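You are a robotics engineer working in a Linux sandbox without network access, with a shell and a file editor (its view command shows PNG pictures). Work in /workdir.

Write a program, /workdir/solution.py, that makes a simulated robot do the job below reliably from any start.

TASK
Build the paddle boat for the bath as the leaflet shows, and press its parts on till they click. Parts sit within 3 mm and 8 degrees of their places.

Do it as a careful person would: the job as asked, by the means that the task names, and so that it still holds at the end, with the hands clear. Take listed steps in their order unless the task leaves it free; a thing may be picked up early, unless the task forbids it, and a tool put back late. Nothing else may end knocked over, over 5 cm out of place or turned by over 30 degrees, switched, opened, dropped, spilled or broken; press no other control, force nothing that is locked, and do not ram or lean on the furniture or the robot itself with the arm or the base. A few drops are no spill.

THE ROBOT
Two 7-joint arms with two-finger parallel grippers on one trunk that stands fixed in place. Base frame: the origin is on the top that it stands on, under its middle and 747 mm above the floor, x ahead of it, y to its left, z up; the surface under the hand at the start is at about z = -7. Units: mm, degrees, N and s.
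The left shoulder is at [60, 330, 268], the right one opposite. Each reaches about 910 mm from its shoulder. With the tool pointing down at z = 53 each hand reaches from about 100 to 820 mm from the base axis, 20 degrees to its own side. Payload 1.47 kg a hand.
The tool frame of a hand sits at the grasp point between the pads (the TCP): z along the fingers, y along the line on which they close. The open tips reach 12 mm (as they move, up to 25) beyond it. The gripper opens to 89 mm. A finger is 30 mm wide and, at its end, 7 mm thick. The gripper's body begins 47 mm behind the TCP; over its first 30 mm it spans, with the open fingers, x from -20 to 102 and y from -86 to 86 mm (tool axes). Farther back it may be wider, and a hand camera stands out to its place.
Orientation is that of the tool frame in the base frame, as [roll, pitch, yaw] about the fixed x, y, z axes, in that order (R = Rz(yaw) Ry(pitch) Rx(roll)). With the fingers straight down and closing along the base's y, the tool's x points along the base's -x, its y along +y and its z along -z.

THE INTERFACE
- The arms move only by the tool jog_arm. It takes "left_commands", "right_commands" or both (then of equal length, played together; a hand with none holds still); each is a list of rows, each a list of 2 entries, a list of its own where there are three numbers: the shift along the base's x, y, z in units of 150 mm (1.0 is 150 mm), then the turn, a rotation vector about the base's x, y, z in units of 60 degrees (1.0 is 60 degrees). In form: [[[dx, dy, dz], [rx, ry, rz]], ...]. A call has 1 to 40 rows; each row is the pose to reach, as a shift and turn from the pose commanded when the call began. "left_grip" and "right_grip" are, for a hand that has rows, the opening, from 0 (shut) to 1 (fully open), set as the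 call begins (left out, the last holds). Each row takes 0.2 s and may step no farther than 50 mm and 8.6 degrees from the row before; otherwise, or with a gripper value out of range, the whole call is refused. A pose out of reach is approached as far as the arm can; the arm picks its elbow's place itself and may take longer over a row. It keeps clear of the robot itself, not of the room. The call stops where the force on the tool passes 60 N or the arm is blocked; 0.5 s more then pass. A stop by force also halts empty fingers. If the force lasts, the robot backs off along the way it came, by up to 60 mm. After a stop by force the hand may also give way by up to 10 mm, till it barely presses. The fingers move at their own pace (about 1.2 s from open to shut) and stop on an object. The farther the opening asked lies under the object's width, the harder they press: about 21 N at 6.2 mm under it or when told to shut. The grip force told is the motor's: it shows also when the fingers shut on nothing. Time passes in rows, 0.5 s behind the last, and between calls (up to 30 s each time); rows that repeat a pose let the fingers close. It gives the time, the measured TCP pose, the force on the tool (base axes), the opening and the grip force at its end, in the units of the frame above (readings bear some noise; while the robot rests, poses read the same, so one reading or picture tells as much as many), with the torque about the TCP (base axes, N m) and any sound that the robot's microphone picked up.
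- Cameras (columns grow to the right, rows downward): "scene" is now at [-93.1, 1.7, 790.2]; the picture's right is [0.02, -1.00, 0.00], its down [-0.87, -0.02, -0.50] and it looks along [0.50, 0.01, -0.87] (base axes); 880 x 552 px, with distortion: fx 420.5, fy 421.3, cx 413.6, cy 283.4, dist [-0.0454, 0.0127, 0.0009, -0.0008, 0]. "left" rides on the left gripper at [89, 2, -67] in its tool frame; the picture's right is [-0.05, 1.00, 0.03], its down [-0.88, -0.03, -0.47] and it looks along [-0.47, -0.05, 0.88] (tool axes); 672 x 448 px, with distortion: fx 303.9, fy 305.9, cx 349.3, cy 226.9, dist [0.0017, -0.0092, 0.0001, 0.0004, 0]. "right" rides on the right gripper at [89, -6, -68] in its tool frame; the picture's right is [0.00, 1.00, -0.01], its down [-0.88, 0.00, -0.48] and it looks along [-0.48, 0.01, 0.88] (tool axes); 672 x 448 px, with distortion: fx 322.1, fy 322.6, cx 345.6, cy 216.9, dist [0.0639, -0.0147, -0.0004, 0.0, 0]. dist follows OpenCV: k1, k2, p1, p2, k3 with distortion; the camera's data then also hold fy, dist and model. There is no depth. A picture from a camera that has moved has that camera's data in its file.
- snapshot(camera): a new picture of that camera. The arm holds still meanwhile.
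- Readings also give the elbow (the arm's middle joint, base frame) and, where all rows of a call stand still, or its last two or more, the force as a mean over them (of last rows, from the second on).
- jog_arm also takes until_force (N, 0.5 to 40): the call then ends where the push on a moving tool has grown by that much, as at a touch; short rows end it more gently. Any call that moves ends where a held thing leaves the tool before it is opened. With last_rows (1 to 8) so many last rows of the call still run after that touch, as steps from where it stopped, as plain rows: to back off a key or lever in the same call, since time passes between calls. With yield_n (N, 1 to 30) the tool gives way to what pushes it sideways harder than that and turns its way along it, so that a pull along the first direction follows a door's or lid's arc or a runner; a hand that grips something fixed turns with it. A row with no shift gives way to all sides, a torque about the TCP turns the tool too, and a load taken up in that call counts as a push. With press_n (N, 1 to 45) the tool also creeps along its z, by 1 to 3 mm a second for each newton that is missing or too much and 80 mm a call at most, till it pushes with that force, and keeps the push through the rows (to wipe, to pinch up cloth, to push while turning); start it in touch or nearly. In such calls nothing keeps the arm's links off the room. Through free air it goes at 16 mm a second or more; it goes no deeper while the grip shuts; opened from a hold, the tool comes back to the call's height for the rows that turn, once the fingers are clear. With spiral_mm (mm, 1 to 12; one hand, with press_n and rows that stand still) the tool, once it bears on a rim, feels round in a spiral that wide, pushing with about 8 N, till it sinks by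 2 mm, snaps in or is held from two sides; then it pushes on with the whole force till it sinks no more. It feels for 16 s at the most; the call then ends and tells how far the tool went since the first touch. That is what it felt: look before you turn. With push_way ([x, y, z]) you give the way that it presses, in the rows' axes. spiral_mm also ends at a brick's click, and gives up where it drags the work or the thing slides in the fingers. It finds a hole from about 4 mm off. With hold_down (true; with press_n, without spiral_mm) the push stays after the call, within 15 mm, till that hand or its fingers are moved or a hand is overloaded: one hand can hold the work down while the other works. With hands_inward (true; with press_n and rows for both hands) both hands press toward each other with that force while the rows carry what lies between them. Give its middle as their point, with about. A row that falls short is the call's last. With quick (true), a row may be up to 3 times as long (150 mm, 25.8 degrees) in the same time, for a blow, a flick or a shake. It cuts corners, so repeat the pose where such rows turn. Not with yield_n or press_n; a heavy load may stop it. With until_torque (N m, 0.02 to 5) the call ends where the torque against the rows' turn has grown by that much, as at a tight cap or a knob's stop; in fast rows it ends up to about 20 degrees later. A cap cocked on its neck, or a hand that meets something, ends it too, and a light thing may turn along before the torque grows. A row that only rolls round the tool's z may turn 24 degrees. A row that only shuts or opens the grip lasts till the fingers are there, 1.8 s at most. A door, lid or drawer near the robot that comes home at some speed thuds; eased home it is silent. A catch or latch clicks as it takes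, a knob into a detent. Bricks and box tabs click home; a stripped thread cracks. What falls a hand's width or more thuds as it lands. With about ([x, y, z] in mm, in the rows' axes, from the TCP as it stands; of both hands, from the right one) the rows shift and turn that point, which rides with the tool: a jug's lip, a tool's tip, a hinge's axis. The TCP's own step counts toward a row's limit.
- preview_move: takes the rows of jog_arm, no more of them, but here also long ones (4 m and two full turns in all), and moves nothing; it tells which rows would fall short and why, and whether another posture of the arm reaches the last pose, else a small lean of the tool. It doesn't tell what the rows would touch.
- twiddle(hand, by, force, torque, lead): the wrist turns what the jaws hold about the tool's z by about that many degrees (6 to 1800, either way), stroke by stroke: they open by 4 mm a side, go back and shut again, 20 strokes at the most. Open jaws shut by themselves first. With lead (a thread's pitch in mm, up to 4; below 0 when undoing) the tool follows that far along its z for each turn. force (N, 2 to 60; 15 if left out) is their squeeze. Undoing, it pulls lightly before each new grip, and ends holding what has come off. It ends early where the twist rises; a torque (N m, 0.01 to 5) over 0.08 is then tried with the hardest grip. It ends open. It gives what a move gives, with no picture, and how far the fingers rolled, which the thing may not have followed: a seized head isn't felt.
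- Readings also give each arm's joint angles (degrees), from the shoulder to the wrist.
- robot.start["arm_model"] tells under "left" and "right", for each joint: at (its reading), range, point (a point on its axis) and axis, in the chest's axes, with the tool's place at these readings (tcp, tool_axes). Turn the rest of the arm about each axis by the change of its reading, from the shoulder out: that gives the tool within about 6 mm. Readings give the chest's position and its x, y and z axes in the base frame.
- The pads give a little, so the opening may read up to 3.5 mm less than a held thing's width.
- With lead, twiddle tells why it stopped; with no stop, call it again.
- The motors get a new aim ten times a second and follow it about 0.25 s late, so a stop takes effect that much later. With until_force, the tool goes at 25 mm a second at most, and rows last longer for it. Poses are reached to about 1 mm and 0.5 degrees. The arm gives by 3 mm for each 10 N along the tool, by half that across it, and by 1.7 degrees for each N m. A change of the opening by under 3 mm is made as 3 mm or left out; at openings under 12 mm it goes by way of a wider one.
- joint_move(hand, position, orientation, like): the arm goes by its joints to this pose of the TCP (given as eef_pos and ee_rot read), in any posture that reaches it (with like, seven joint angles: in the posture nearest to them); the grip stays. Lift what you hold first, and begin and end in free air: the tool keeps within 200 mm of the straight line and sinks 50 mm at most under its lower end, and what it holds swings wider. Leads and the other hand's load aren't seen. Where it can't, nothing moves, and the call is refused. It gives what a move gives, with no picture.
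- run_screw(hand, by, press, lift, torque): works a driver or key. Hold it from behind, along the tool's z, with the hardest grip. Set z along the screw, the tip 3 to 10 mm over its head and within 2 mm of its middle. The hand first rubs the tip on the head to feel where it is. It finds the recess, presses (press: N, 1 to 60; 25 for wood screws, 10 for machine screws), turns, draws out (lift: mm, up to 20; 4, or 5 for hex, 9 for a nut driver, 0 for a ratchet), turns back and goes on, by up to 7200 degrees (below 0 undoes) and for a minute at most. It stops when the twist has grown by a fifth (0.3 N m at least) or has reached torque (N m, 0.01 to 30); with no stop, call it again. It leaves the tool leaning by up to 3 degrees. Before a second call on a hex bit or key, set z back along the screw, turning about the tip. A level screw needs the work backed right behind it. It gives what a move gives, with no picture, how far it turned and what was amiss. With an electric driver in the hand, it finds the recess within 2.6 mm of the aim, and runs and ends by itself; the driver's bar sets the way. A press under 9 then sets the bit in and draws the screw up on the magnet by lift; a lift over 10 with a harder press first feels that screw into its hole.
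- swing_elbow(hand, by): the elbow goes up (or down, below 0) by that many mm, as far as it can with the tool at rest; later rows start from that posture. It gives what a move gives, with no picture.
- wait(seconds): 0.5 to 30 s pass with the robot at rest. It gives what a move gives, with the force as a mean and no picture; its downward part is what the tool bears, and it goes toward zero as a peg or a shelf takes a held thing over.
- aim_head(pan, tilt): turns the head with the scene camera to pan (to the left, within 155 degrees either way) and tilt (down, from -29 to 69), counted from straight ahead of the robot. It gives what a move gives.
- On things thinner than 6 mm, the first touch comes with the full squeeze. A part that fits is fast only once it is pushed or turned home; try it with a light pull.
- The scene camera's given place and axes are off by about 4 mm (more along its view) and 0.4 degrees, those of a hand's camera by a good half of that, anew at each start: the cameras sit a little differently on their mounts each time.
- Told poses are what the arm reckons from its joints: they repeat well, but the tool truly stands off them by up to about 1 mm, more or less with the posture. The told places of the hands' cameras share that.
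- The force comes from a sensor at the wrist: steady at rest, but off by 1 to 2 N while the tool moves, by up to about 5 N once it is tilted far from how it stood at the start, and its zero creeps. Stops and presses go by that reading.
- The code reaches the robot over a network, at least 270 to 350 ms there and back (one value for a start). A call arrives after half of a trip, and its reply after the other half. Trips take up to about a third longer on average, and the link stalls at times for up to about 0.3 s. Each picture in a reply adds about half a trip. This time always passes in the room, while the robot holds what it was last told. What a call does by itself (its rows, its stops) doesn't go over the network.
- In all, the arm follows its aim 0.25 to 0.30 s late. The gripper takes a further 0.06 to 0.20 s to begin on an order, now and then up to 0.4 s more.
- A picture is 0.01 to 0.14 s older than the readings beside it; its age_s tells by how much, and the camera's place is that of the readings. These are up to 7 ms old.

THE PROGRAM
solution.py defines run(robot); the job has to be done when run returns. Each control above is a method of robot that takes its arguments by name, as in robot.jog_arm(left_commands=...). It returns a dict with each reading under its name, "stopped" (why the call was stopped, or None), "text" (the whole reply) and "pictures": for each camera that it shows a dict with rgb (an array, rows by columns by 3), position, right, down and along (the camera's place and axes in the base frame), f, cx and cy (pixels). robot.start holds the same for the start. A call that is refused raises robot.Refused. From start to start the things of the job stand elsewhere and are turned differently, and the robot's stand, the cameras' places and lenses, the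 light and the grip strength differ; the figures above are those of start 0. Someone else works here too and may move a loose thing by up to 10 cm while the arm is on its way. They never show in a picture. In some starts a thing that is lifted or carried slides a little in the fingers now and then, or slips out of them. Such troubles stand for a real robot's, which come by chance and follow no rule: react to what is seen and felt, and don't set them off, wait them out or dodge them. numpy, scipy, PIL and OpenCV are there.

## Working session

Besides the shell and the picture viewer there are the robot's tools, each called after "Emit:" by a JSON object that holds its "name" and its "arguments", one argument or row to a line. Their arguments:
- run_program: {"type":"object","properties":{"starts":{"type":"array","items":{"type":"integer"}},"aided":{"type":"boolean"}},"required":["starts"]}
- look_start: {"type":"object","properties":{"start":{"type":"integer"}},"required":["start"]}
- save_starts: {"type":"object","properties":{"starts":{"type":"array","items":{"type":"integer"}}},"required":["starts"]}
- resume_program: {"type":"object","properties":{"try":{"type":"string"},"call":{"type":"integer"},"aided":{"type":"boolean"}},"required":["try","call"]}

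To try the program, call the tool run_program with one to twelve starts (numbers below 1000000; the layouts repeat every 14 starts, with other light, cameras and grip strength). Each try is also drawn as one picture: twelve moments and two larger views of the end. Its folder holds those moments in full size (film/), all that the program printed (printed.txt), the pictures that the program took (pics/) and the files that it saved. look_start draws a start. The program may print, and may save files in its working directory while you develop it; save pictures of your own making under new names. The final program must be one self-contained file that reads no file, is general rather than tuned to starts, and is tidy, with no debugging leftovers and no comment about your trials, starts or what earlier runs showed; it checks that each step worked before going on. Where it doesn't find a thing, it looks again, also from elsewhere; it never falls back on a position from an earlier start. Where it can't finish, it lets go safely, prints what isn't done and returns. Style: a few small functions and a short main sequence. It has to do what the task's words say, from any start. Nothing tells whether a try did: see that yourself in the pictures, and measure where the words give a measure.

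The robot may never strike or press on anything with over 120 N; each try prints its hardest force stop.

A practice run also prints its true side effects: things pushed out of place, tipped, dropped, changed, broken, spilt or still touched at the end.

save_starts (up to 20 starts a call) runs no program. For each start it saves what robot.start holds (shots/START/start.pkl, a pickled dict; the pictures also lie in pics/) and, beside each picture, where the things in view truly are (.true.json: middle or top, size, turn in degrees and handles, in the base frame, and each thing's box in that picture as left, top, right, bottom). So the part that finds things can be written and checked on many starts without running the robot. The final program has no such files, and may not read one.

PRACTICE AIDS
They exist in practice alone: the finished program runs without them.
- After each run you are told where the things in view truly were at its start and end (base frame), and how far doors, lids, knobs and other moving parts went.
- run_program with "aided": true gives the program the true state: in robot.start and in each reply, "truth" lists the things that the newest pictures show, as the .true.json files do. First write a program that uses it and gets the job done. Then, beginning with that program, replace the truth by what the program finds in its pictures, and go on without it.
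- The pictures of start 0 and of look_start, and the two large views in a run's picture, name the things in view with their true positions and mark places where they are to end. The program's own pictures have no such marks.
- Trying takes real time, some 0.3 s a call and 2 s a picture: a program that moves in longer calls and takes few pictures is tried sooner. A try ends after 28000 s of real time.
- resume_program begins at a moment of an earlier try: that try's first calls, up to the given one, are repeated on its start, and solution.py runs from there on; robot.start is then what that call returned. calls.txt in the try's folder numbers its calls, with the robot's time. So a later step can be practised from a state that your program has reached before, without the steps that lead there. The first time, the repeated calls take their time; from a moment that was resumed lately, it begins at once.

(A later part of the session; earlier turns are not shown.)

```bash
cd /workdir && cat src/f_*.py src/g_*.py src/h_*.py src/i_*.py
```

```text
# ---------------------------------------------------------------- arm and gripper models

class Arm:
    """Kinematics of one arm, for many postures (in degrees) at once."""

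    def __init__(self, model, chest):
        self.zero = np.array(model["at"], float)
        self.low, self.high = np.array(model["range"], float).T + [[5], [-5]]
        self.points = apply(chest, model["point"])
        self.axes = unit(model["axis"]) @ chest[:3, :3].T
        self.tool = pose(model["tcp"])
        self.tool[:3, :3] = Rotation.from_matrix(np.transpose(model["tool_axes"])).as_matrix()
        self.tool = chest @ self.tool
        self.shoulder = self.points[0]

    def forward(self, postures):
        """Tool poses, and the places and axes of the joints."""
        angles = np.radians(np.atleast_2d(postures) - self.zero)[..., None, None]
        turn, shift = np.tile(np.eye(3), (len(angles), 1, 1)), 0
        points, axes = [], []
        for k, (point, axis) in enumerate(zip(self.points, self.axes)):
            points.append(turn @ point + shift)
            axes.append(turn @ axis)
            spin = np.cross(np.eye(3), axis)
            turn = turn @ (np.eye(3) + np.sin(angles[:, k]) * spin + (1 - np.cos(angles[:, k])) * (spin @ spin))
            shift = points[-1] - turn @ point
        tools = np.tile(np.eye(4), (len(angles), 1, 1))
        tools[:, :3, :3], tools[:, :3, 3] = turn, shift
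        return tools @ self.tool, np.stack(points, 1), np.stack(axes, 1)

    def first_guess(self, tools):
        """Elbow-up postures that face the given tool poses."""
        out = tools[:, :3, 3] - 200 * tools[:, :3, 2] - self.shoulder
        postures = np.tile([0.0, 15, 0, 110, 0, 55, 0], (len(tools), 1))
        postures[:, 0] = np.degrees(np.arctan2(out[:, 1], out[:, 0])) * np.sign(self.axes[0, 2])
        now, _, axes = self.forward(postures)
        rest = Rotation.from_matrix(tools[:, :3, :3] @ now[:, :3, :3].transpose(0, 2, 1)).as_quat()
        postures[:, 6] = np.degrees(2 * np.arctan2((rest[:, :3] * axes[:, 6]).sum(1), rest[:, 3]))
        return postures

    def solve(self, tools, postures=None):
        """Postures for some tool poses, with the elbow up, and by how much they miss."""
        fresh = postures is None
        postures = self.first_guess(tools) if fresh else np.array(np.atleast_2d(postures), float)
        ease = np.array([1, 1, 0.15, 1, 1, 1, 1])
        for damping in np.geomspace(80, 4, 22 if fresh else 10):
            now, points, axes = self.forward(postures)
            twist = np.cross(now[:, :3, :3], tools[:, :3, :3], axis=1).sum(2) / 2
            miss = np.c_[tools[:, :3, 3] - now[:, :3, 3], 300 * twist]
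            slopes = np.dstack([np.cross(axes, now[:, None, :3, 3] - points), 300 * axes]) * ease[:, None]
            pull = np.linalg.solve(slopes.transpose(0, 2, 1) @ slopes + damping ** 2 * np.eye(6), miss[..., None])
            postures += np.clip(np.degrees(slopes @ pull)[..., 0] * ease, -25, 25)
            if fresh:
                postures[:, 6] = (postures[:, 6] + 180) % 360 - 180
            postures[:, :6] = np.clip(postures, self.low, self.high)[:, :6]
        beyond = np.abs(postures - np.clip(postures, self.low, self.high)).max(1)
        return postures, norm(miss, axis=1) + 5 * beyond

    def balls(self, postures, width):
        """Balls (x, y, z, radius) that cover the arm: the column's four first, the gripper's seven last."""
        tools, points, axes = self.forward(postures)
        shoulder, _, upper, elbow, wrist, _, flange = points.transpose(1, 0, 2)
        forearm = axes[:, 4] * ((wrist - elbow) * axes[:, 4]).sum(1, keepdims=True)
        knob = flange - axes[:, 6] * ((flange - wrist) * axes[:, 6]).sum(1, keepdims=True)
        balls = [(shoulder - k * UP, 64) for k in (240, 160, 80, 0)]
        balls += [(shoulder + k * axes[:, 1], 62) for k in (-55, 55)]
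        balls += [(shoulder + k * (upper - shoulder), 70) for k in (0.3, 0.55, 0.8)]
        balls += [(elbow + k * axes[:, 3], 60) for k in (-50, 50)]
        balls += [(wrist - k * forearm, 56) for k in (0.8, 0.6, 0.4, 0.2)]
        balls += [(wrist, 68), (knob, 52), ((knob + flange) / 2, 50), (flange, 48)]
        gripper = [(0, side * width / 2, z, 35 - z) for side in (-1, 1) for z in (10, -20)]
        gripper += [(0, 0, -60, 65), (0, 0, -120, 70), (85, 0, -80, 50)]
        balls += [(tools[:, :3] @ [x, y, z, 1], radius) for x, y, z, radius in gripper]
        return np.stack([np.c_[at, np.full(len(at), radius)] for at, radius in balls], 1)

    def strain(self, postures):
        """A cost that grows toward the joints' limits, a stretched or folded elbow and a straight wrist."""
        slack = np.minimum(postures - self.low, self.high - postures)
        elbow, wrist = postures[:, 3], postures[:, 5]
        return (20 * np.exp(-np.maximum(slack, 0) / 6).sum(1) + 0.02 * np.maximum(50 - elbow, 0) ** 2
                + 0.03 * np.abs(postures[:, [2, 4]]).sum(1) + 4 * np.exp(-(wrist / 10) ** 2))


def fingertip(width):
    """How far the fingers reach beyond the TCP at some opening."""
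    return np.sqrt(55 ** 2 - (width / 2 - 9) ** 2) - 30


def hand_boxes(width, opening):
    """Boxes (lower and upper corners) round the half y > 0 of a hand whose jaws move between two widths."""
    inner, outer, tip = width / 2, opening / 2, fingertip(min(max(18, width), opening))
    return np.array([[(-15.5, inner, tip - 18), (15.5, outer + 7.5, tip)],
                     [(-15.5, inner, tip - 36), (15.5, outer + 11, tip - 18)],
                     [(-15.5, inner, tip - 50), (15.5, outer + 22, tip - 36)],
                     [(-18, inner, -77), (18, outer + 42, tip - 50)],
                     [(-22, 0, -77), (22, 52, -47)],
                     [(-43, 0, -160), (43, 57, -77)],
                     [(0, 0, -112), (108, 30, -52)]])


def box_corners(boxes):
    """The corners of some boxes and of their mirror images."""
    corners = boxes[:, :1] + grid([0, 1], [0, 1], [0, 1]) * (boxes[:, 1:] - boxes[:, :1])
    return np.r_[corners, corners * [1, -1, 1]]


def box_points(boxes):
    """Points all over some boxes and their mirror images, closer together on small ones."""
    points = []
    for low, high in boxes:
        counts = np.ceil((high - low) / np.clip((high - low).max() / 6, 4, 12)).astype(int) + 1
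        shares = grid(*(np.linspace(0, 1, count) for count in counts))
        points.append(low + shares[(shares[:, 0] % 1 == 0) | (shares[:, 2] == 1)] * (high - low))
    return np.concatenate(points + [half * [1, -1, 1] for half in points])


def finger_plate(width, tip, corner, near, far):
    plate = block(width, tip + 40, [(0, -abs(far - near) / 2), (0, abs(far - near) / 2)], BLACK, corner, y=tip / 2 - 20)
    return moved(plate, (0.3, (near + far) / 2, -1.8), (90, 0, 0))


FULL_OPENING, PAD_GIVE = 88.8, 0.6
OPEN_FINGERS = Shape([finger_plate(width, tip, corner, side * near, side * far) for side in (-1, 1)
                      for width, tip, corner, near, far in
                      ((29, 12.3, 2.4, 44.4, 46.1), (30.7, 13, 2.2, 46.1, 51.6), (30.7, -3.9, 0.3, 51.6, 52.3))])


# ---------------------------------------------------------------- the robot

class Hand:
    """One arm with its gripper and camera. The readings are shared with the other hand."""

    def __init__(self, robot, name, readings):
        self.robot, self.name, self.readings = robot, name, readings
        chest = pose(readings["chest position"])
        chest[:3, :3] = np.transpose(readings["chest axes"])
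        self.arm = Arm(readings["arm_model"][name], chest)
        self.told_mount = self.mount = inverse(self.tool) @ View(readings["pictures"][name]).camera
        self.tint, self.clicked = BOARD_TINT, False
        self.other = self.held = self.grasp = None

    def read(self, what):
        return np.array(self.readings[f"{self.name}_{what}"], float)

    @property
    def tool(self):
        return pose(self.read("eef_pos"), Rotation.from_euler("xyz", self.read("ee_rot"), True).as_rotvec(True))

    @property
    def posture(self):
        return self.read("joint angles")

    @property
    def width(self):
        return float(self.read("gripper_width"))

    @property
    def force(self):
        return self.read("wrist_force")

    def call(self, control, **arguments):
        try:
            reply = getattr(self.robot, control)(**arguments)
        except self.robot.Refused as refusal:
            raise Failed(str(refusal)) from refusal
        self.readings.update(reply)
        self.clicked |= "snap" in str(reply.get("heard"))
        return reply["stopped"]

    def jog(self, shift=(0, 0, 0), turn=(0, 0, 0), step=25, opening=None, **options):
        """A straight move from the commanded pose, by so many mm a row."""
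        count = int(np.clip(np.ceil(max(norm(shift) / step, norm(turn) / 6)), 1, 40))
        whole = np.array([np.divide(shift, 150), np.divide(turn, 60)])
        options[f"{self.name}_commands"] = [(whole * (k + 1) / count).tolist() for k in range(count)]
        if opening is not None:
            options[f"{self.name}_grip"] = float(np.clip(opening / FULL_OPENING, 0, 1))
        return self.call("jog_arm", **options)

    def glide(self, target, **options):
        return self.jog(*between(self.tool, target), **options)

    def swing(self, posture):
        """A move by the joints."""
        tool = self.arm.forward(posture)[0][0]
        angles = Rotation.from_matrix(tool[:3, :3]).as_euler("xyz", True)
        stopped = self.call("joint_move", hand=self.name, position=tool[:3, 3].tolist(),
                            orientation=angles.tolist(), like=posture.tolist())
        if stopped:
            raise Failed(stopped)

    def picture(self):
        view = View(self.robot.snapshot(camera=self.name)["pictures"][self.name])
        view.hand, view.tool = self, view.camera @ inverse(self.told_mount)
        for hand, tool in ((self, view.tool), (self.other, self.other.tool)):
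            boxes = hand_boxes(hand.width, hand.width)[:3 if hand is self else None]
            balls = hand.arm.balls(hand.posture, hand.width)[0, :9 if hand is self else -7]
            view.robot += list(apply(tool, box_corners(boxes + [[-1], [1]])))
            view.robot += [ball[:3] + ball[3] * unit(grid(*[[-1, 0, 1]] * 3)) for ball in balls]
        return self.develop(view)

    def develop(self, view):
        """Applies what is known of the camera to one of its views, and leaves the robot out of it."""
        view.camera = view.tool @ self.mount
        view.cover(view.robot)
        classify(view, self.tint)
        return view

    def calibrate(self, views):
        """Learns where the camera really sits from the open fingers, which stay sharp in a blend of views."""
        blend = copy.copy(views[0])
        blend.camera, blend.lab = self.told_mount, np.mean([view.lab for view in views], axis=0)
        blend.cover([grid([-18, 18], [-70, 70], [-42, -24])])
        fits = [fit([blend], OPEN_FINGERS, pose(shift), (4, 4, 4, 0, 0, 0, 0), spans=(12, 8, 5, 3, 2, 2),
                    silhouette=True) for shift in grid([-3, 3], [-4, 0, 4], [-3, 3])]
        at, share = max(fits, key=lambda pair: pair[1])
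        if share > 0.5:
            self.mount = inverse(at) @ self.told_mount


# ---------------------------------------------------------------- what stands where

UNSEEN_HEIGHT = 240
POST = [(0, 0, z, 58 if z < 60 else 46) for z in range(0, 850, 20)] + [(45, 0, 85, 40), (45, 0, 110, 40)]


class Part:
    def __init__(self, name, step=None):
        self.name, self.step, self.kind = name, step, KINDS[name]
        self.shape, self.at, self.mounted = Shape(SOLIDS[name]), None, False

    @property
    def middle(self):
        return apply(self.at, self.shape.middle)

    def imagined(self, at):
        twin = copy.copy(self)
        twin.at = at
        return twin


class Bench:
    """The hands and all that is known of the things on the table."""

    def __init__(self, robot):
        readings = dict(robot.start)
        self.robot, self.hands = robot, [Hand(robot, name, readings) for name in HANDS]
        self.hands[0].other, self.hands[1].other = self.hands[::-1]
        self.parts = [Part("hull")] + [Part(step.name, step) for step in STEPS]
        self.hull, self.scale = self.parts[0], 1.0
        self.board = self.leaflet = None
        self.random, self.restless = np.random.default_rng(0), 0

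    def seat(self, part):
        return self.hull.at @ pose(np.multiply(part.step.place, self.scale))

    def joined(self):
        return [part for part in self.parts if part.mounted and not part.step.drop]

    def boat(self):
        """The hull with all that has clicked onto it, as one part."""
        boat = self.hull.imagined(self.hull.at)
        fitted = [moved(solid, part.step.place) for part in self.joined() for solid in SOLIDS[part.name]]
        boat.shape = Shape(SOLIDS["hull"] + fitted, self.scale)
        return boat

    def move_boat(self, at):
        """Notes a new pose for the hull and what is on it; one that is scaled resizes the kit."""
        growth = norm(at[:3, 0])
        at = at @ np.diag([1 / growth] * 3 + [1])
        self.scale *= growth
        for part in self.parts:
            if abs(growth - 1) > 1e-6:
                part.shape = Shape(SOLIDS[part.name], self.scale)
            if part.mounted:
                part.at = at @ inverse(self.hull.at) @ part.at
        self.hull.at = at

    def placed(self, without=()):
        return [part for part in self.parts if part.at is not None and part not in without]

    def loose(self):
        return [part for part in self.placed([self.hull]) if not part.mounted]

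    def things(self, without=()):
        """Shapes and poses of all that may hide something."""
        leaflet = [] if self.leaflet is None else [(LEAFLET, self.leaflet)]
        return [(part.shape, part.at) for part in self.placed(without)] + leaflet

    def inside_board(self, points):
        """How far some points lie within the board's edges."""
        return (BOARD_SIZE[:2] / 2 - np.abs(apply(inverse(self.board), points)[..., :2])).min(-1)

    def ground(self, points, margin=0):
        return self.board[2, 3] - BOARD_SIZE[2] * (self.inside_board(points) < -margin)

    def grounded(self, shape, at):
        """A pose raised or lowered onto the board or the table, if the shape nearly rests on one."""
        lowest, middle = apply(at, shape.corners)[:, 2].min(), apply(at, shape.middle)
        rise = min((self.ground(middle, margin) - lowest for margin in (-10, 10)), key=abs)
        return pose(UP * rise * (rise > -4)) @ at

    def likelihood(self, places):
        """How likely a loose part is to lie at some places: near the board and not in or behind something."""
        along, behind, _ = apply(inverse(self.leaflet), places).T
        free = (behind < 10) | (np.abs(along) > 215)
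        for base in [np.zeros(3)] + [hand.arm.shoulder for hand in self.hands]:
            free &= np.abs(places - base)[:, :2].max(1) > (75 if base.any() else 60)
        for part in self.placed():
            free &= ~part.shape.holds(apply(inverse(part.at), places), 4)
        return free * np.exp(np.minimum(self.inside_board(places), 0) / 250)

    def taken(self, part, at):
        """Whether a part in some pose would be inside another one."""
        return any(shape.holds(apply(inverse(there) @ at, part.shape.skin)).mean() > 0.3
                   for shape, there in self.things([part]))

    def obstacles(self, without=()):
        """Points with radii that cover the parts, the leaflet, the table past the board and the head's post."""
        points = [np.insert(apply(part.at, part.shape.skin[::16]), 3, 0, 1) for part in self.placed(without)]
        if self.leaflet is not None:
            sheet = grid(np.linspace(-210, 210, 29), np.linspace(0, 300, 21), [-9])
            stand = grid(np.linspace(-200, 200, 15), range(30, 190, 25), [-8])
            clutter = apply(self.leaflet, grid(range(510, 720, 50), range(-440, 70, 50), [20]))
            clutter = clutter[cdist(clutter, [part.middle for part in self.placed()]).min(1) > 85]
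            points += [np.c_[apply(self.leaflet @ pose(turn=(60, 0, 0)), sheet), 15 + sheet[:, 1] / 15],
                       np.insert(apply(self.leaflet, stand), 3, 22, 1), np.insert(clutter, 3, 40, 1)]
        return np.concatenate([POST, *points])


class Space:
    """What one arm has to keep clear of: for its hand, maps of heights that are widened by some margins."""

    CORNER, SIZE, MARGINS = np.array([-300, -1000]), (1400, 2000), (0, 1, 2, 3, 5, 12)

    def __init__(self, bench, hand, other_posture, without=()):
        self.arm, self.floor = hand.arm, UNSEEN_HEIGHT + 40 if bench.leaflet is None else 50
        self.balls, self.other_arm = bench.obstacles(without), hand.other.arm.balls(other_posture, hand.other.width)[0]
        columns = self.other_arm[:6], self.arm.balls(hand.posture, 0)[0, :4]
        heights = self.height_map(bench, np.concatenate([self.balls, *columns]), without)
        self.maps = [cv2.dilate(heights, cv2.getStructuringElement(cv2.MORPH_ELLIPSE, (2 * margin + 1,) * 2))
                     for margin in self.MARGINS]

    def cells(self, x, y):
        return tuple(np.int32(np.clip(v - low + 0.5, 0, size - 1)) for v, low, size in
                     zip((x, y), np.float32(self.CORNER), self.SIZE))

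    def height_map(self, bench, balls, without):
        heights = np.zeros(self.SIZE, np.float32)
        if bench.board is not None:
            corners = apply(bench.board, (BOARD_SIZE / 2 + 3) * [(1, 1, 0), (1, -1, 0), (-1, -1, 0), (-1, 1, 0)])
            heights += bench.board[2, 3] - BOARD_SIZE[2]
            cv2.fillConvexPoly(heights, np.c_[self.cells(*corners.T[:2])[::-1]], bench.board[2, 3])
        for x, y, z, radius in sorted(balls[balls[:, 3] > 0], key=lambda ball: ball[2] + ball[3]):
            cv2.circle(heights, self.cells(x, y)[::-1], int(radius), z + radius, -1)
        for part in bench.placed(without):
            x, y, z = np.float32(apply(part.at, part.shape.dust)).T
            np.maximum.at(heights, self.cells(x, y), z)
        return heights

    def hand_gaps(self, tools, points, levels=slice(None)):
        """For each tool pose, how high some points of the hand stay above each of some maps."""
        gaps, points = [], np.float32(np.insert(points, 3, 1, 1).T)
        for some in np.array_split(np.float32(tools), len(tools) // 200 + 1):
            rows, columns = self.cells(some[:, 0] @ points, some[:, 1] @ points)
            cells, z = rows * self.SIZE[1] + columns, some[:, 2] @ points
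            gaps.append([(z - heights.take(cells)).min(1) for heights in self.maps[levels]])
        return np.hstack(gaps).T

    def link_gaps(self, postures, width):
        """For each posture, how far the links stay from things and the table, and the arm from the other one."""
        def gap(a, b):
            return (cdist(a[:, :3], b[:, :3]) - a[:, 3:] - b[:, 3]).min()

        return np.array([(gap(own[:-7], self.balls), (own[:-7, 2] - own[:-7, 3]).min(), gap(own, self.other_arm))
                         for own in self.arm.balls(postures, width)[:, 6:]]).reshape(-1, 3)

    def leeway(self, postures, width, load=()):
        """By how much a hand with its load and the links exceed the distances that they keep on their way."""
        tools, points = self.arm.forward(postures)[0], np.array([*box_points(hand_boxes(width, width)), *load])
        return np.c_[self.hand_gaps(tools, points, slice(1, None, 2)) - 15, self.link_gaps(postures, width) - 12,
                     (tools[:, 2, :3] @ points.T).min(1) + tools[:, 2, 3] - self.floor]


# ---------------------------------------------------------------- getting about

PARKED = np.array([-40.0, -30, 0, 130, 0, 60, 0])
JOINT_SWEEP = np.array([1, 1, 0.6, 0.8, 0.45, 0.45, 0.2])
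DOWN = pose(turn=(0, 180, 0))


def least(options):
    """Of some tuples that begin with a cost, the one that costs least."""
    return min(options, key=lambda option: option[0])


def cheapest(costs, extra, batch):
    """The index with about the least sum of its cost and of an extra cost that is dear to compute, and that sum."""
    best, lowest, order = 0, np.inf, np.argsort(costs)
    for k, start in enumerate(range(0, len(order), batch)):
        some = order[start:start + batch]
        some = some[costs[some] < lowest * 0.98 ** k]
        if not len(some):
            break
        totals = costs[some] + extra(some)
        if totals.min() < lowest:
            best, lowest = some[totals.argmin()], totals.min()
    return best, lowest


def route(bench, hand, goal):
    """Postures that lead to a goal, each in a straight line of the joints from the last and clear of all."""
    arm, space = hand.arm, Space(bench, hand, hand.other.posture)
    load = apply(inverse(hand.grasp), hand.held.shape.skin) if hand.held else ()
    swivel = (goal - hand.posture) * np.eye(7)[0]
    ends = np.array([hand.posture, goal, (hand.posture + goal) / 2, hand.posture + swivel, goal - swivel])
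    raised = [arm.solve(pose(UP * z) @ arm.forward(ends)[0], ends)[0] for z in (40, 110, 210, 320)]
    folded = np.where([1, 0, 0, 0, 0, 0, 1], ends, PARKED)
    stops = np.r_[ends, np.clip(np.concatenate([*raised, folded]), arm.low, arm.high)]
    at_ends, places = space.leeway(ends[:2], hand.width, load), arm.forward(ends[:2])[0][:, :3, 3]

    def shortfall(a, b):
        way = np.linspace(stops[a], stops[b], int(np.abs((stops[a] - stops[b]) * JOINT_SWEEP).max()) + 3)
        near_end = cdist(arm.forward(way)[0][:, :3, 3], places) < 80
        return ((near_end[..., None] * (at_ends - 3)).min(1, initial=0) - space.leeway(way, hand.width, load)).max()

    lengths, checked = cdist(stops * JOINT_SWEEP, stops * JOINT_SWEEP) + 25, set()
    while (before := dijkstra(lengths, indices=0, return_predecessors=True)[1])[1] >= 0:
        path = [1]
        while path[0]:
            path.insert(0, before[path[0]])
        legs = set(itertools.pairwise(path)) - checked
        if not legs:
            return stops[path]
        checked |= legs
        for leg in legs:
            short = shortfall(*leg)
            lengths[leg] = (lengths[leg] + 1000 * (short > 0)) * (short < 9)
    raise Failed(f"no free way for the {hand.name} arm")


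def travel(bench, hand, goal):
    if np.abs(goal - hand.posture).max() < 0.5:
        return
    for start, stop in itertools.pairwise(route(bench, hand, goal)):
        for posture in np.linspace(start, stop, int(np.abs(stop - start)[:6].max() / 60) + 2)[1:]:
            hand.swing(posture)


def park(bench, hand):
    if np.abs(hand.posture - PARKED).max() > 10:
        travel(bench, hand, PARKED)


def viewpoint(bench, hand, point, distance, unlike):
    """The best posture from which a hand's camera sees a point, and its cost."""
    yaw, tilt, farther = grid(range(0, 360, 20), [-10, 8, 28, 48, 66], [1, 1.3, 1.8]).T
    tools = np.array([pose(point) @ yawed(a) @ DOWN @ pose(turn=(0, t, 0)) @
                      pose(-apply(hand.mount, UP * distance * k)) for a, t, k in zip(yaw, tilt, farther)])
    postures, miss = hand.arm.solve(tools)
    cameras = tools @ hand.mount
    costs = ((tilt - 28) / 14) ** 2 + 50 * (farther - 1) + hand.arm.strain(postures)
    costs += 0.15 * norm((postures - hand.posture) * JOINT_SWEEP, axis=1)
    for eye in unlike:
        costs += 40 * np.exp(-(norm(unit(point - eye) - cameras[:, :3, 2], axis=1) / 0.4) ** 2)
    clear = (Space(bench, hand, PARKED).leeway(postures, hand.width) > 10).all(1)
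    screens = [(shape, at) for shape, at in bench.things() if norm(apply(at, shape.middle) - point) > 20]
    best, cost = cheapest(np.where((miss < 1) & clear, costs, np.inf),
                          lambda some: [30 * hidden(eye, point[None], screens)[0] for eye in cameras[some, :3, 3]], 8)
    return cost, hand, postures[best]


def look_at(bench, point, distance, hands=None, unlike=()):
    """A picture of a point, by the hand that gets there best, and from another side than some eyes."""
    cost, hand, posture = least(viewpoint(bench, hand, point, distance, unlike) for hand in hands or bench.hands)
    if cost == np.inf:
        raise Failed("no place to look from")
    park(bench, hand.other)
    travel(bench, hand, posture)
    return hand.picture()


def look_round(bench, point, distance, count):
    views = []
    for _ in range(count):
        views.append(look_at(bench, point, distance, unlike=[view.eye for view in views]))
    return views
```

```bash
cd /workdir && cat src/j_*.py src/k_*.py
```

```text
# ---------------------------------------------------------------- the first look round

def fit_boat(bench, views, doubt=(4, 4, 0, 0, 0, 3, 0), focus=None):
    """Corrects the boat's pose, and the kit's size if that is in doubt; tells whether the boat is there."""
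    at, share = fit(views, bench.boat().shape, bench.hull.at, doubt, bench.things([bench.hull, *bench.joined()]),
                    spans=(12, 8, 5, 3, 2, 2), focus=focus)
    if share > 0.4:
        bench.move_boat(at)
    return share > 0.4


def find_boat(bench, views, size_doubt):
    """Searches some views for the boat and gives its pose."""
    boat, found = bench.boat(), []
    places, clarity = blobs(views, bench.hull.shape, 30)
    for place in places[np.argsort(-clarity)[:3]]:
        near = best_views(views, place, boat.shape.radius, [], 4)
        found += [refine(near, boat.shape, at, [], (8, 8, 4, 0, 0, 5, size_doubt), spans=(14, 10, 7, 5, 3, 2))
                  for at in near and guesses(near, boat, UPRIGHT, place, [3])]
    match = max(found, key=lambda match: match.share, default=Match(0, None))
    if match.share < 0.25:
        raise Failed("the hull is not to be seen")
    return match.at


def find_board(bench, views):
    """The board is the patch of its colour that comes nearest to its size."""
    level, boxes = bench.hull.at[2, 3], []
    shown = plan_view(views, [view.colours[BOARD] for view in views], level)
    for least in (0.3, 0.45, 0.6, 0.75):
        labels = ndimage.label(ndimage.binary_opening(shown > least, np.ones((4, 4))))[0]
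        large = np.flatnonzero(np.bincount(labels.ravel())[1:] > 4000) + 1
        boxes += [cv2.minAreaRect(np.float32(grid(MAP_X, MAP_Y)[labels.ravel() == k])) for k in large]
    misfit = [np.abs(np.sort(size)[::-1] - BOARD_SIZE[:2]).max() for _, size, _ in boxes]
    if min(misfit, default=np.inf) > 60:
        raise Failed("the board is not to be seen")
    middle, size, angle = boxes[np.argmin(misfit)]
    stretch = np.diag([*(np.sort(size)[::-1] + 2) / BOARD_SIZE[:2], 1, 1])
    bench.board = pose((*middle, level)) @ yawed(angle + 90 * (size[0] < size[1])) @ stretch


def find_leaflet(bench, views):
    """The leaflet leans back from one of the board's long edges; its print tells which."""
    def printed(at):
        points = apply(at, LEAFLET.skin[::8])
        seen = [(view, view.project(points)[0]) for view in views]
        return np.concatenate([view.read(view.edges.max(0), px[view.shows(px)]) for view, px in seen] + [[0]]).mean()

    at = max((levelled(bench.board) @ yawed(side) @ pose((0, 188, -1.5)) for side in (0, 180)), key=printed)
    fits = [fit(views, LEAFLET, at @ pose(shift), (15, 8, 1, 0, 0, 2, 3),
                spans=(16, 12, 8, 5, 3, 2), frame=at, silhouette=True)
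            for shift in grid([-16, 0, 16], [-10, 0, 10], [0])]
    fitted, share = max(fits, key=lambda pair: pair[1])
    bench.leaflet = fitted if share > 0.3 else at


def overview(bench):
    """Pictures from high above the whole table; leaves both hands parked."""
    views = []
    for hand in bench.hands:
        hand.jog(UP * max(330 - hand.tool[2, 3], 0), opening=FULL_OPENING)
    park(bench, bench.hands[1])
    for hand in bench.hands:
        for swivel, wrist in ((62, 60), (30, 60), (22, 30), (-2, 60), (-40, 60)):
            travel(bench, hand, np.r_[swivel, PARKED[1:5], wrist, 0])
            views.append(hand.picture())
    return views


def learn_cameras(bench, views):
    """Finds each camera's true place and its colour cast."""
    for hand in bench.hands:
        hand.calibrate([view for view in views if view.hand is hand])
    bench.move_boat(find_boat(bench, [view.hand.develop(view) for view in views], 4))
    for hand in bench.hands:
        hand.tint = board_tint([view for view in views if view.hand is hand], bench.hull.at[:3, 3])
    for view in views:
        view.hand.develop(view)


def sweep(bench, distance):
    """Closer pictures of the board and of the table round it, by both hands."""
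    points, views = apply(bench.board, grid([-300, -100, 100, 300], [-130, 130], [0])), []
    for hand, point in itertools.product(bench.hands, sorted(points, key=lambda p: p[1])):
        if norm(point - hand.arm.shoulder) < 880:
            with suppress(Failed):
                views.append(look_at(bench, point, distance, [hand]))
    return views


def measure_hull(bench, views):
    """Close views of the hull give the kit's size and the board's height."""
    if not fit_boat(bench, views, (4, 4, 4, 0, 0, 3, 3)):
        raise Failed("the hull is not where it was")
    bench.board[2, 3] += bench.hull.at[2, 3] - bench.ground(bench.hull.at[:3, 3], 20)


def match_near(bench, views, part, place):
    """The way in which a part is likeliest to be lying near a place."""
    others = bench.things([part])
    near, best = best_views(views, place, part.shape.radius, others), Match(0, None)
    levels = np.unique([bench.ground(place, margin) for margin in (-30, 30)])
    for rests, lead in ((part.kind.rests, 0), (part.kind.rare, 0.06)):
        found = [refine(near, part.shape, at, others, (5, 5, 3, 9, 9, 9, 0), spans=(8, 6, 4, 3, 2, 2))
                 for at in near and guesses(near, part, rests, place, levels)]
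        found = [match for match in found if match.share > best.share + lead and not bench.taken(part, match.at)]
        best = max(found, key=lambda match: match.share, default=best)
    return best


def find_parts(bench, views, least):
    """Looks for the parts whose places aren't known, the large ones first."""
    for part in sorted(bench.parts, key=lambda part: -np.prod(np.ptp(part.shape.corners, axis=0))):
        if part.at is None:
            places, clarity = blobs(views, part.shape, bench.board[2, 3] + 14)
            chance = clarity * bench.likelihood(places)
            matches = (match_near(bench, views, part, places[i]) for i in np.argsort(-chance)[:20] if chance[i])
            part.at = next((match.at for match in matches if match.share > least), None)


def sighting(bench, view, part):
    """The direction, in the tool's axes, in which a view shows a part's middle, if it does so clearly."""
    frame = pose(part.middle - view.eye) @ view.camera
    at, share = fit([view], part.shape, part.at, (5, 5, 0, 0, 0, 0, 0), bench.things([part]), frame=frame)
    return unit(apply(at, part.shape.middle) - view.eye) @ view.tool[:3, :3] if share > 0.55 else None


def tune_camera(bench, hand, views):
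    """Shifts and turns a camera on its mount till its lines of sight to each part meet in one point."""
    seen = [(k, view.tool, ray) for k, part in enumerate(bench.placed()) for view in views
            if view.hand is hand and view.shows(view.project(part.middle)[0])
            and (ray := sighting(bench, view, part)) is not None]
    if len(seen) < 20:
        return
    which, tools, rays = map(np.array, zip(*seen))
    same = which[:, None] == which

    def misses(x):
        change = pose(x[:3], x[3:])
        eyes, ways = (tools @ change @ hand.mount)[:, :3, 3:], (tools @ change)[:, :3, :3] @ rays[..., None]
        across = (np.eye(3) - ways * ways.transpose(0, 2, 1)) * -250 * ways[:, 2:] / eyes[:, 2:]
        meet = np.linalg.pinv(np.tensordot(same, across, 1), 1e-6) @ np.tensordot(same, across @ eyes, 1)
        return np.r_[(across @ (meet - eyes)).ravel(), 0.7 * x]

    x = least_squares(misses, np.zeros(6), loss="soft_l1", f_scale=0.5).x
    hand.mount = pose(x[:3], x[3:]) @ hand.mount
    for view in views:
        view.camera = view.tool @ view.hand.mount


def turn_to_beak(bench, views, duck, at):
    """A pose of the duck, turned about its axis so that the beak lies on the orange in some views."""
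    def shown(there):
        points, total = apply(there, BEAK[0][1:-1, ::2].reshape(-1, 3) * bench.scale), 0
        for view in views:
            orange = view.read(view.colours[ORANGE], view.project(points)[0]) / 255
            total += (orange - 0.08) @ ~hidden(view.eye, points, [(duck.shape, there)])
        return total

    return max((at @ yawed(angle) for angle in range(0, 360, 4)), key=shown)


def settle(bench, views, part):
    """Corrects a loose part's pose by the views that show it best, or forgets it if it isn't there."""
    others = bench.things([part])
    views = best_views(views, part.middle, part.shape.radius, others)
    match = refine(views, part.shape, part.at, others)
    if part.name == "duck":
        match = refine(views, part.shape, turn_to_beak(bench, views, part, match.at), others, spans=(3, 2, 2, 2))
    if lean(match.at) < 8:
        upright = refine(views, part.shape, levelled(match.at), others, (2, 2, 2, 0, 0, 8, 0), spans=(3, 2, 2))
        match = upright if upright.share > 0.9 * match.share else match
    part.at = bench.grounded(part.shape, match.at) if match.share > 0.45 else None


def survey(bench):
    """Finds the board, the leaflet, the hull and the parts, and calibrates the cameras on them."""
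    views = overview(bench)
    learn_cameras(bench, views)
    find_board(bench, views)
    find_leaflet(bench, views)
    views += sweep(bench, 300) + look_round(bench, bench.hull.middle, 215, 3)
    measure_hull(bench, views[-3:])
    find_parts(bench, views, 0.55)
    for hand in bench.hands:
        tune_camera(bench, hand, views)
    measure_hull(bench, views[-3:])
    for part in bench.loose():
        settle(bench, views, part)
    find_parts(bench, views, 0.5)


# ---------------------------------------------------------------- choosing a grasp

HOVER = 75
Stop = namedtuple("Stop", "cost tool above opening")
Plan = namedtuple("Plan", "cost hand width pick goal place")
NO_PLAN = Plan(np.inf, *[None] * 5)


def pad_poses(hold, scale):
    """Tool poses that put the pads on a hold that closes along y, each with a cost for a poor contact."""
    points, reach = np.insert(hold.points * scale, 1, 0, 1), fingertip(hold.width * scale)
    for tilt, depth, aside in grid(range(-170, 181, 10), [4, 5, 6.5, 8, 10, 12.5, 16], [-11, -8.5, -4.5, 0, 4.5, 8.5, 11]):
        turned = pose(turn=(0, 180 + tilt, 0))
        x, _, z = (points @ turned[:3, :3]).T
        covered = z < z.min() + depth - 1.5
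        middle = x[covered].mean() + aside
        covered &= np.abs(x - middle) < 13
        if covered.any():
            cost = hold.cost + 40 / (norm(np.ptp(points[covered], axis=0)) + 4) + 50 / depth + 0.4 * abs(aside)
            yield turned @ pose((middle, 0, z.min() + depth - reach)), cost


def fits_in_hand(shape, grip, width):
    """Whether nothing of a gripped shape sticks into the fingers, the palm or the camera."""
    x, y, z = ((shape.edge[::len(shape.edge) // 400 + 1] - grip[:3, 3]) @ grip[:3, :3]).T
    in_finger = (np.abs(x) < 18.5) & (np.abs(np.abs(y) - width / 2 - 5) < 4) & (z < fingertip(width) + 2.5)
    return not np.any(in_finger | ((x > -48) & (z < -44)))


def grasps(bench, part, hold, goal):
    """Tool poses in a part's frame that grip it from above or aslant, with their costs."""
    level = np.cross(part.at[2, :3] + goal[2, :3], UP)
    first = np.degrees(np.arctan2(level[1], level[0])) if norm(level) > 0.14 else 0
    pads, costs = map(np.array, zip(*pad_poses(hold, bench.scale)))
    frame = pose(hold.frame[:3, 3] * (bench.scale - 1)) @ hold.frame
    grips = np.concatenate([yawed(way - 90) @ frame @ pads @ yawed(flip) for flip in (0, 180)
                            for way in (first + np.arange(0, 180, 15) if hold.way is None else [hold.way])])
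    tools = part.at @ grips
    costs = np.resize(costs, len(grips)) + (lean(-tools) / 25) ** 2 + (lean(-tools) / 50) ** 8
    costs += bench.restless * bench.random.random(len(grips))
    keep = (lean(-tools) < 76) & (np.abs(tools[:, 2, 1]) < 0.45)
    keep[keep] = [fits_in_hand(part.shape, grip, hold.width * bench.scale) for grip in grips[keep]]
    return grips[keep], costs[keep]


def visits(space, tools, width, spare=(7, 16)):
    """What it costs to come straight down to each of some tool poses, the postures above, and the openings."""
    openings, costs = np.minimum(np.add(width, spare), FULL_OPENING), np.full((len(tools), 2), np.inf)
    hands = [box_points(hand_boxes(width, opening)) for opening in openings]
    free = np.flatnonzero(space.hand_gaps(tools, hands[0], slice(1))[:, 0] > -0.5)
    for k, points in enumerate(hands):
        gaps = np.maximum(space.hand_gaps(tools[free], points), 0)
        costs[free, k] = np.exp(-gaps / 1.3) @ [20, 20, 10, 5, 3, 3] + 5 * (k == 0)
    above = np.zeros((len(tools), 7))
    if len(free):
        below, miss = space.arm.solve(tools[free])
        above[free], miss_above = space.arm.solve(pose(UP * HOVER) @ tools[free], below)
        room, reached = np.zeros(len(free)), np.maximum(miss, miss_above) < 1
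        room[reached] = space.link_gaps(below[reached], width).min(1)
        costs[free] += np.where(room > 5, space.arm.strain(below) + 60 * np.exp(-room / 8), np.inf)[:, None]
    return Stop(costs.min(1), tools, above, openings[costs.argmin(1)])


def plan_with(bench, hand, part, hold, goals, goal_costs, upright):
    """The best way to take a part by some hold to one of some poses, with the tool about so many degrees upright."""
    grips, costs = grasps(bench, part, hold, goals[0])
    if not len(grips):
        return NO_PLAN
    space, width = Space(bench, hand, PARKED, [part]), hold.width * bench.scale
    picks = visits(space, part.at @ grips, width)
    slant = np.degrees(np.arccos(np.clip(-grips[:, :3, 2] @ goals[:, 2, :3].T, -1, 1)))
    pairs = (costs + picks.cost)[:, None] + goal_costs + (slant / upright) ** 2
    corners = np.insert(box_corners(hand_boxes(width, width)).reshape(-1, 3), 3, 1, 1)
    lowest = np.array([(goal[2] @ grips @ corners.T).min(1) for goal in goals]).T
    pairs[(slant > min(5.2 * upright, 76)) | (lowest < bench.board[2, 3])] = np.inf
    best, cost = cheapest(pairs.ravel(), lambda some: visits(
        space, goals[some % len(goals)] @ grips[some // len(goals)], width).cost, 1000)
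    if cost == np.inf:
        return NO_PLAN
    i, k = divmod(best, len(goals))
    place = visits(space, goals[k] @ grips[[i]], width)
    return Plan(cost, hand, width, Stop(*(v[i] for v in picks)), goals[k], Stop(*(v[0] for v in place)))


def best_plan(bench, part, goals, goal_costs=0, upright=25, hands=None):
    return least(plan_with(bench, hand, part, hold, np.array(goals), goal_costs, upright)
                 for hand in hands or bench.hands for hold in part.kind.holds)


def awkward(hand, points):
    """A cost for points that are too near to or too far from an arm to reach straight down."""
    reach = norm((points - hand.arm.shoulder)[..., :2], axis=-1)
    return (np.maximum(330 - reach, 0) / 20) ** 2 + (np.maximum(reach - 570, 0) / 30) ** 2


def fitters(bench, part, site):
    """The hands that may fit a part: for a clip, only the one at the stern, as the other holds the bow."""
    return [bench.hands[int(site[1, 0] > 0)]] if part.name == "clip" else bench.hands


def plan_fitting(bench, part, upright):
    seat, middle = bench.seat(part) @ pose(UP * part.step.drop), part.shape.middle
    goals = [seat @ yawed(yaw) @ pose(middle, (0, spin, 0)) @ pose(-middle)
             for yaw in range(0, 360, part.kind.turn or 15)
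             for spin in (range(-40, 41, 10) if part.name == "wheel" else [0])]
    return best_plan(bench, part, goals, 0, upright, fitters(bench, part, bench.hull.at))


def spread_out(spots, costs, count):
    """The indices of the cheapest few spots that lie well apart."""
    for _ in range(count):
        yield (i := np.argmin(costs))
        costs = np.where(norm(spots - spots[i], axis=1) < 70, np.inf, costs)


def free_poses(bench, part, site, ways):
    """Poses in which a part, turned in some ways, rests on free spots beside the hull's site, and their costs."""
    work_room = apply(site, grid(range(-150, 151, 20), range(-70, 71, 20), [0]))
    things = cKDTree(np.r_[bench.obstacles([part])[:, :2], work_room[:, :2]])

    def badness(points):
        reach = [awkward(hand, points) + awkward(hand, apply(site, part.step.place))
                 for hand in fitters(bench, part, site)]
        return np.min(reach, 0) + 150 * np.exp((min(part.shape.radius, 30) - things.query(points[..., :2])[0]) / 15)

    spots = apply(bench.board, grid(range(-300, 301, 15), range(-135, 136, 15), [0]))
    costs = badness(spots) + norm(spots - part.middle, axis=1) / 100
    chosen = {i for hand in bench.hands for i in spread_out(spots, costs + awkward(hand, spots), 4)}
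    poses, costs = zip(*((resting(part.shape, yawed(yaw) @ turned, spots[i]), costs[i])
                         for i in chosen for turned in ways for yaw in range(0, 360, 30)))
    return np.array(poses), costs + badness(np.array([apply(at, UP * 80) for at in poses])) / 2


def plan_staging(bench, part, site, urge=100):
    """A way to stand a part on a free spot or, if that costs more than urge, to lay it where it is handier."""
    standing, costs = free_poses(bench, part, site, [pose()])
    if part.name == "flag":
        standing, costs = np.r_[standing, pose(UP * 5) @ standing], np.r_[costs, costs + 20]
    plan = best_plan(bench, part, standing, costs)
    if plan.cost < urge or lean(part.at) < 50:
        return plan
    sequels = [standing[costs.argmin()]]
    if part.name == "flag":
        sequels = [pose(UP * 5) @ sequels[0]] + ([bench.seat(part)] if bench.loose() == [part] else [])
    on_side = [pose(turn=(0, 90, 0)) @ yawed(roll) for roll in range(0, 360, 90)]
    lying, costs = free_poses(bench, part, site, on_side if lean(part.at) > 135 else [part.at])
    handy = least(best_plan(bench, part.imagined(at), lying, costs) for at in sequels).goal
    costs += [urge - 10 if np.array_equal(at, handy) else urge + 50 for at in lying]
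    return least([plan, best_plan(bench, part, lying, costs)])


def hull_sites(bench):
    """Level poses on the board where one hand reaches the bow and the other the stern, with their costs."""
    sites = np.array([pose(spot) @ yawed(side + yaw) for side in (-90, 90) for yaw in range(-45, 46, 15)
                      for spot in apply(bench.board, grid(range(-300, 301, 20), range(-130, 131, 20), [0]))])

    def at_sites(points):
        return np.einsum("nij,kj->nki", sites[:, :3, :3], points * bench.scale) + sites[:, None, :3, 3]

    sites = sites[bench.inside_board(at_sites(grid([-68, 112], [-30, 30], [0]))).min(1) > 10]
    ends = at_sites(grid([-113, 103], [0], [0]))
    left, right = (awkward(hand, ends) for hand in bench.hands)
    costs = (left + right[:, ::-1]).min(1) + 0.2 * (left + right).sum(1) + 8 * sites[:, 0, 0] ** 2
    costs += 20 * np.exp((apply(inverse(bench.leaflet), ends)[..., 1].max(1) + 70) / 25)
    costs += 20 * np.exp((200 - norm(ends, axis=2).min(1)) / 25)
    costs += np.array([apart(site, bench.hull.at) for site in sites]) @ [1 / 200, 1 / 90]
    return sites, costs


def crowding(bench, part, sites):
    """How far a part reaches into the room that the hands need round the hull at some sites."""
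    local = (inverse(sites) @ np.r_[part.middle, 1])[..., :2]
    return part.shape.radius + 40 - norm(np.maximum(np.abs(local) - np.multiply([118, 40], bench.scale), 0), axis=-1)


def choose_site(bench):
    """The best site for the hull, counting the parts that would have to make way."""
    sites, costs = hull_sites(bench)
    parts = bench.loose()
    blocking = np.array([crowding(bench, part, sites) > 0 for part in parts])
    clearing = functools.cache(lambda k: best_plan(bench, parts[k], [parts[k].at]).cost / 20)
    best, cost = cheapest(costs + 5 * blocking.sum(0),
                          lambda some: [sum(map(clearing, np.flatnonzero(blocking[:, i]))) for i in some], 5)
    if cost == np.inf:
        raise Failed("no room to build the boat")
    return sites[best]
```

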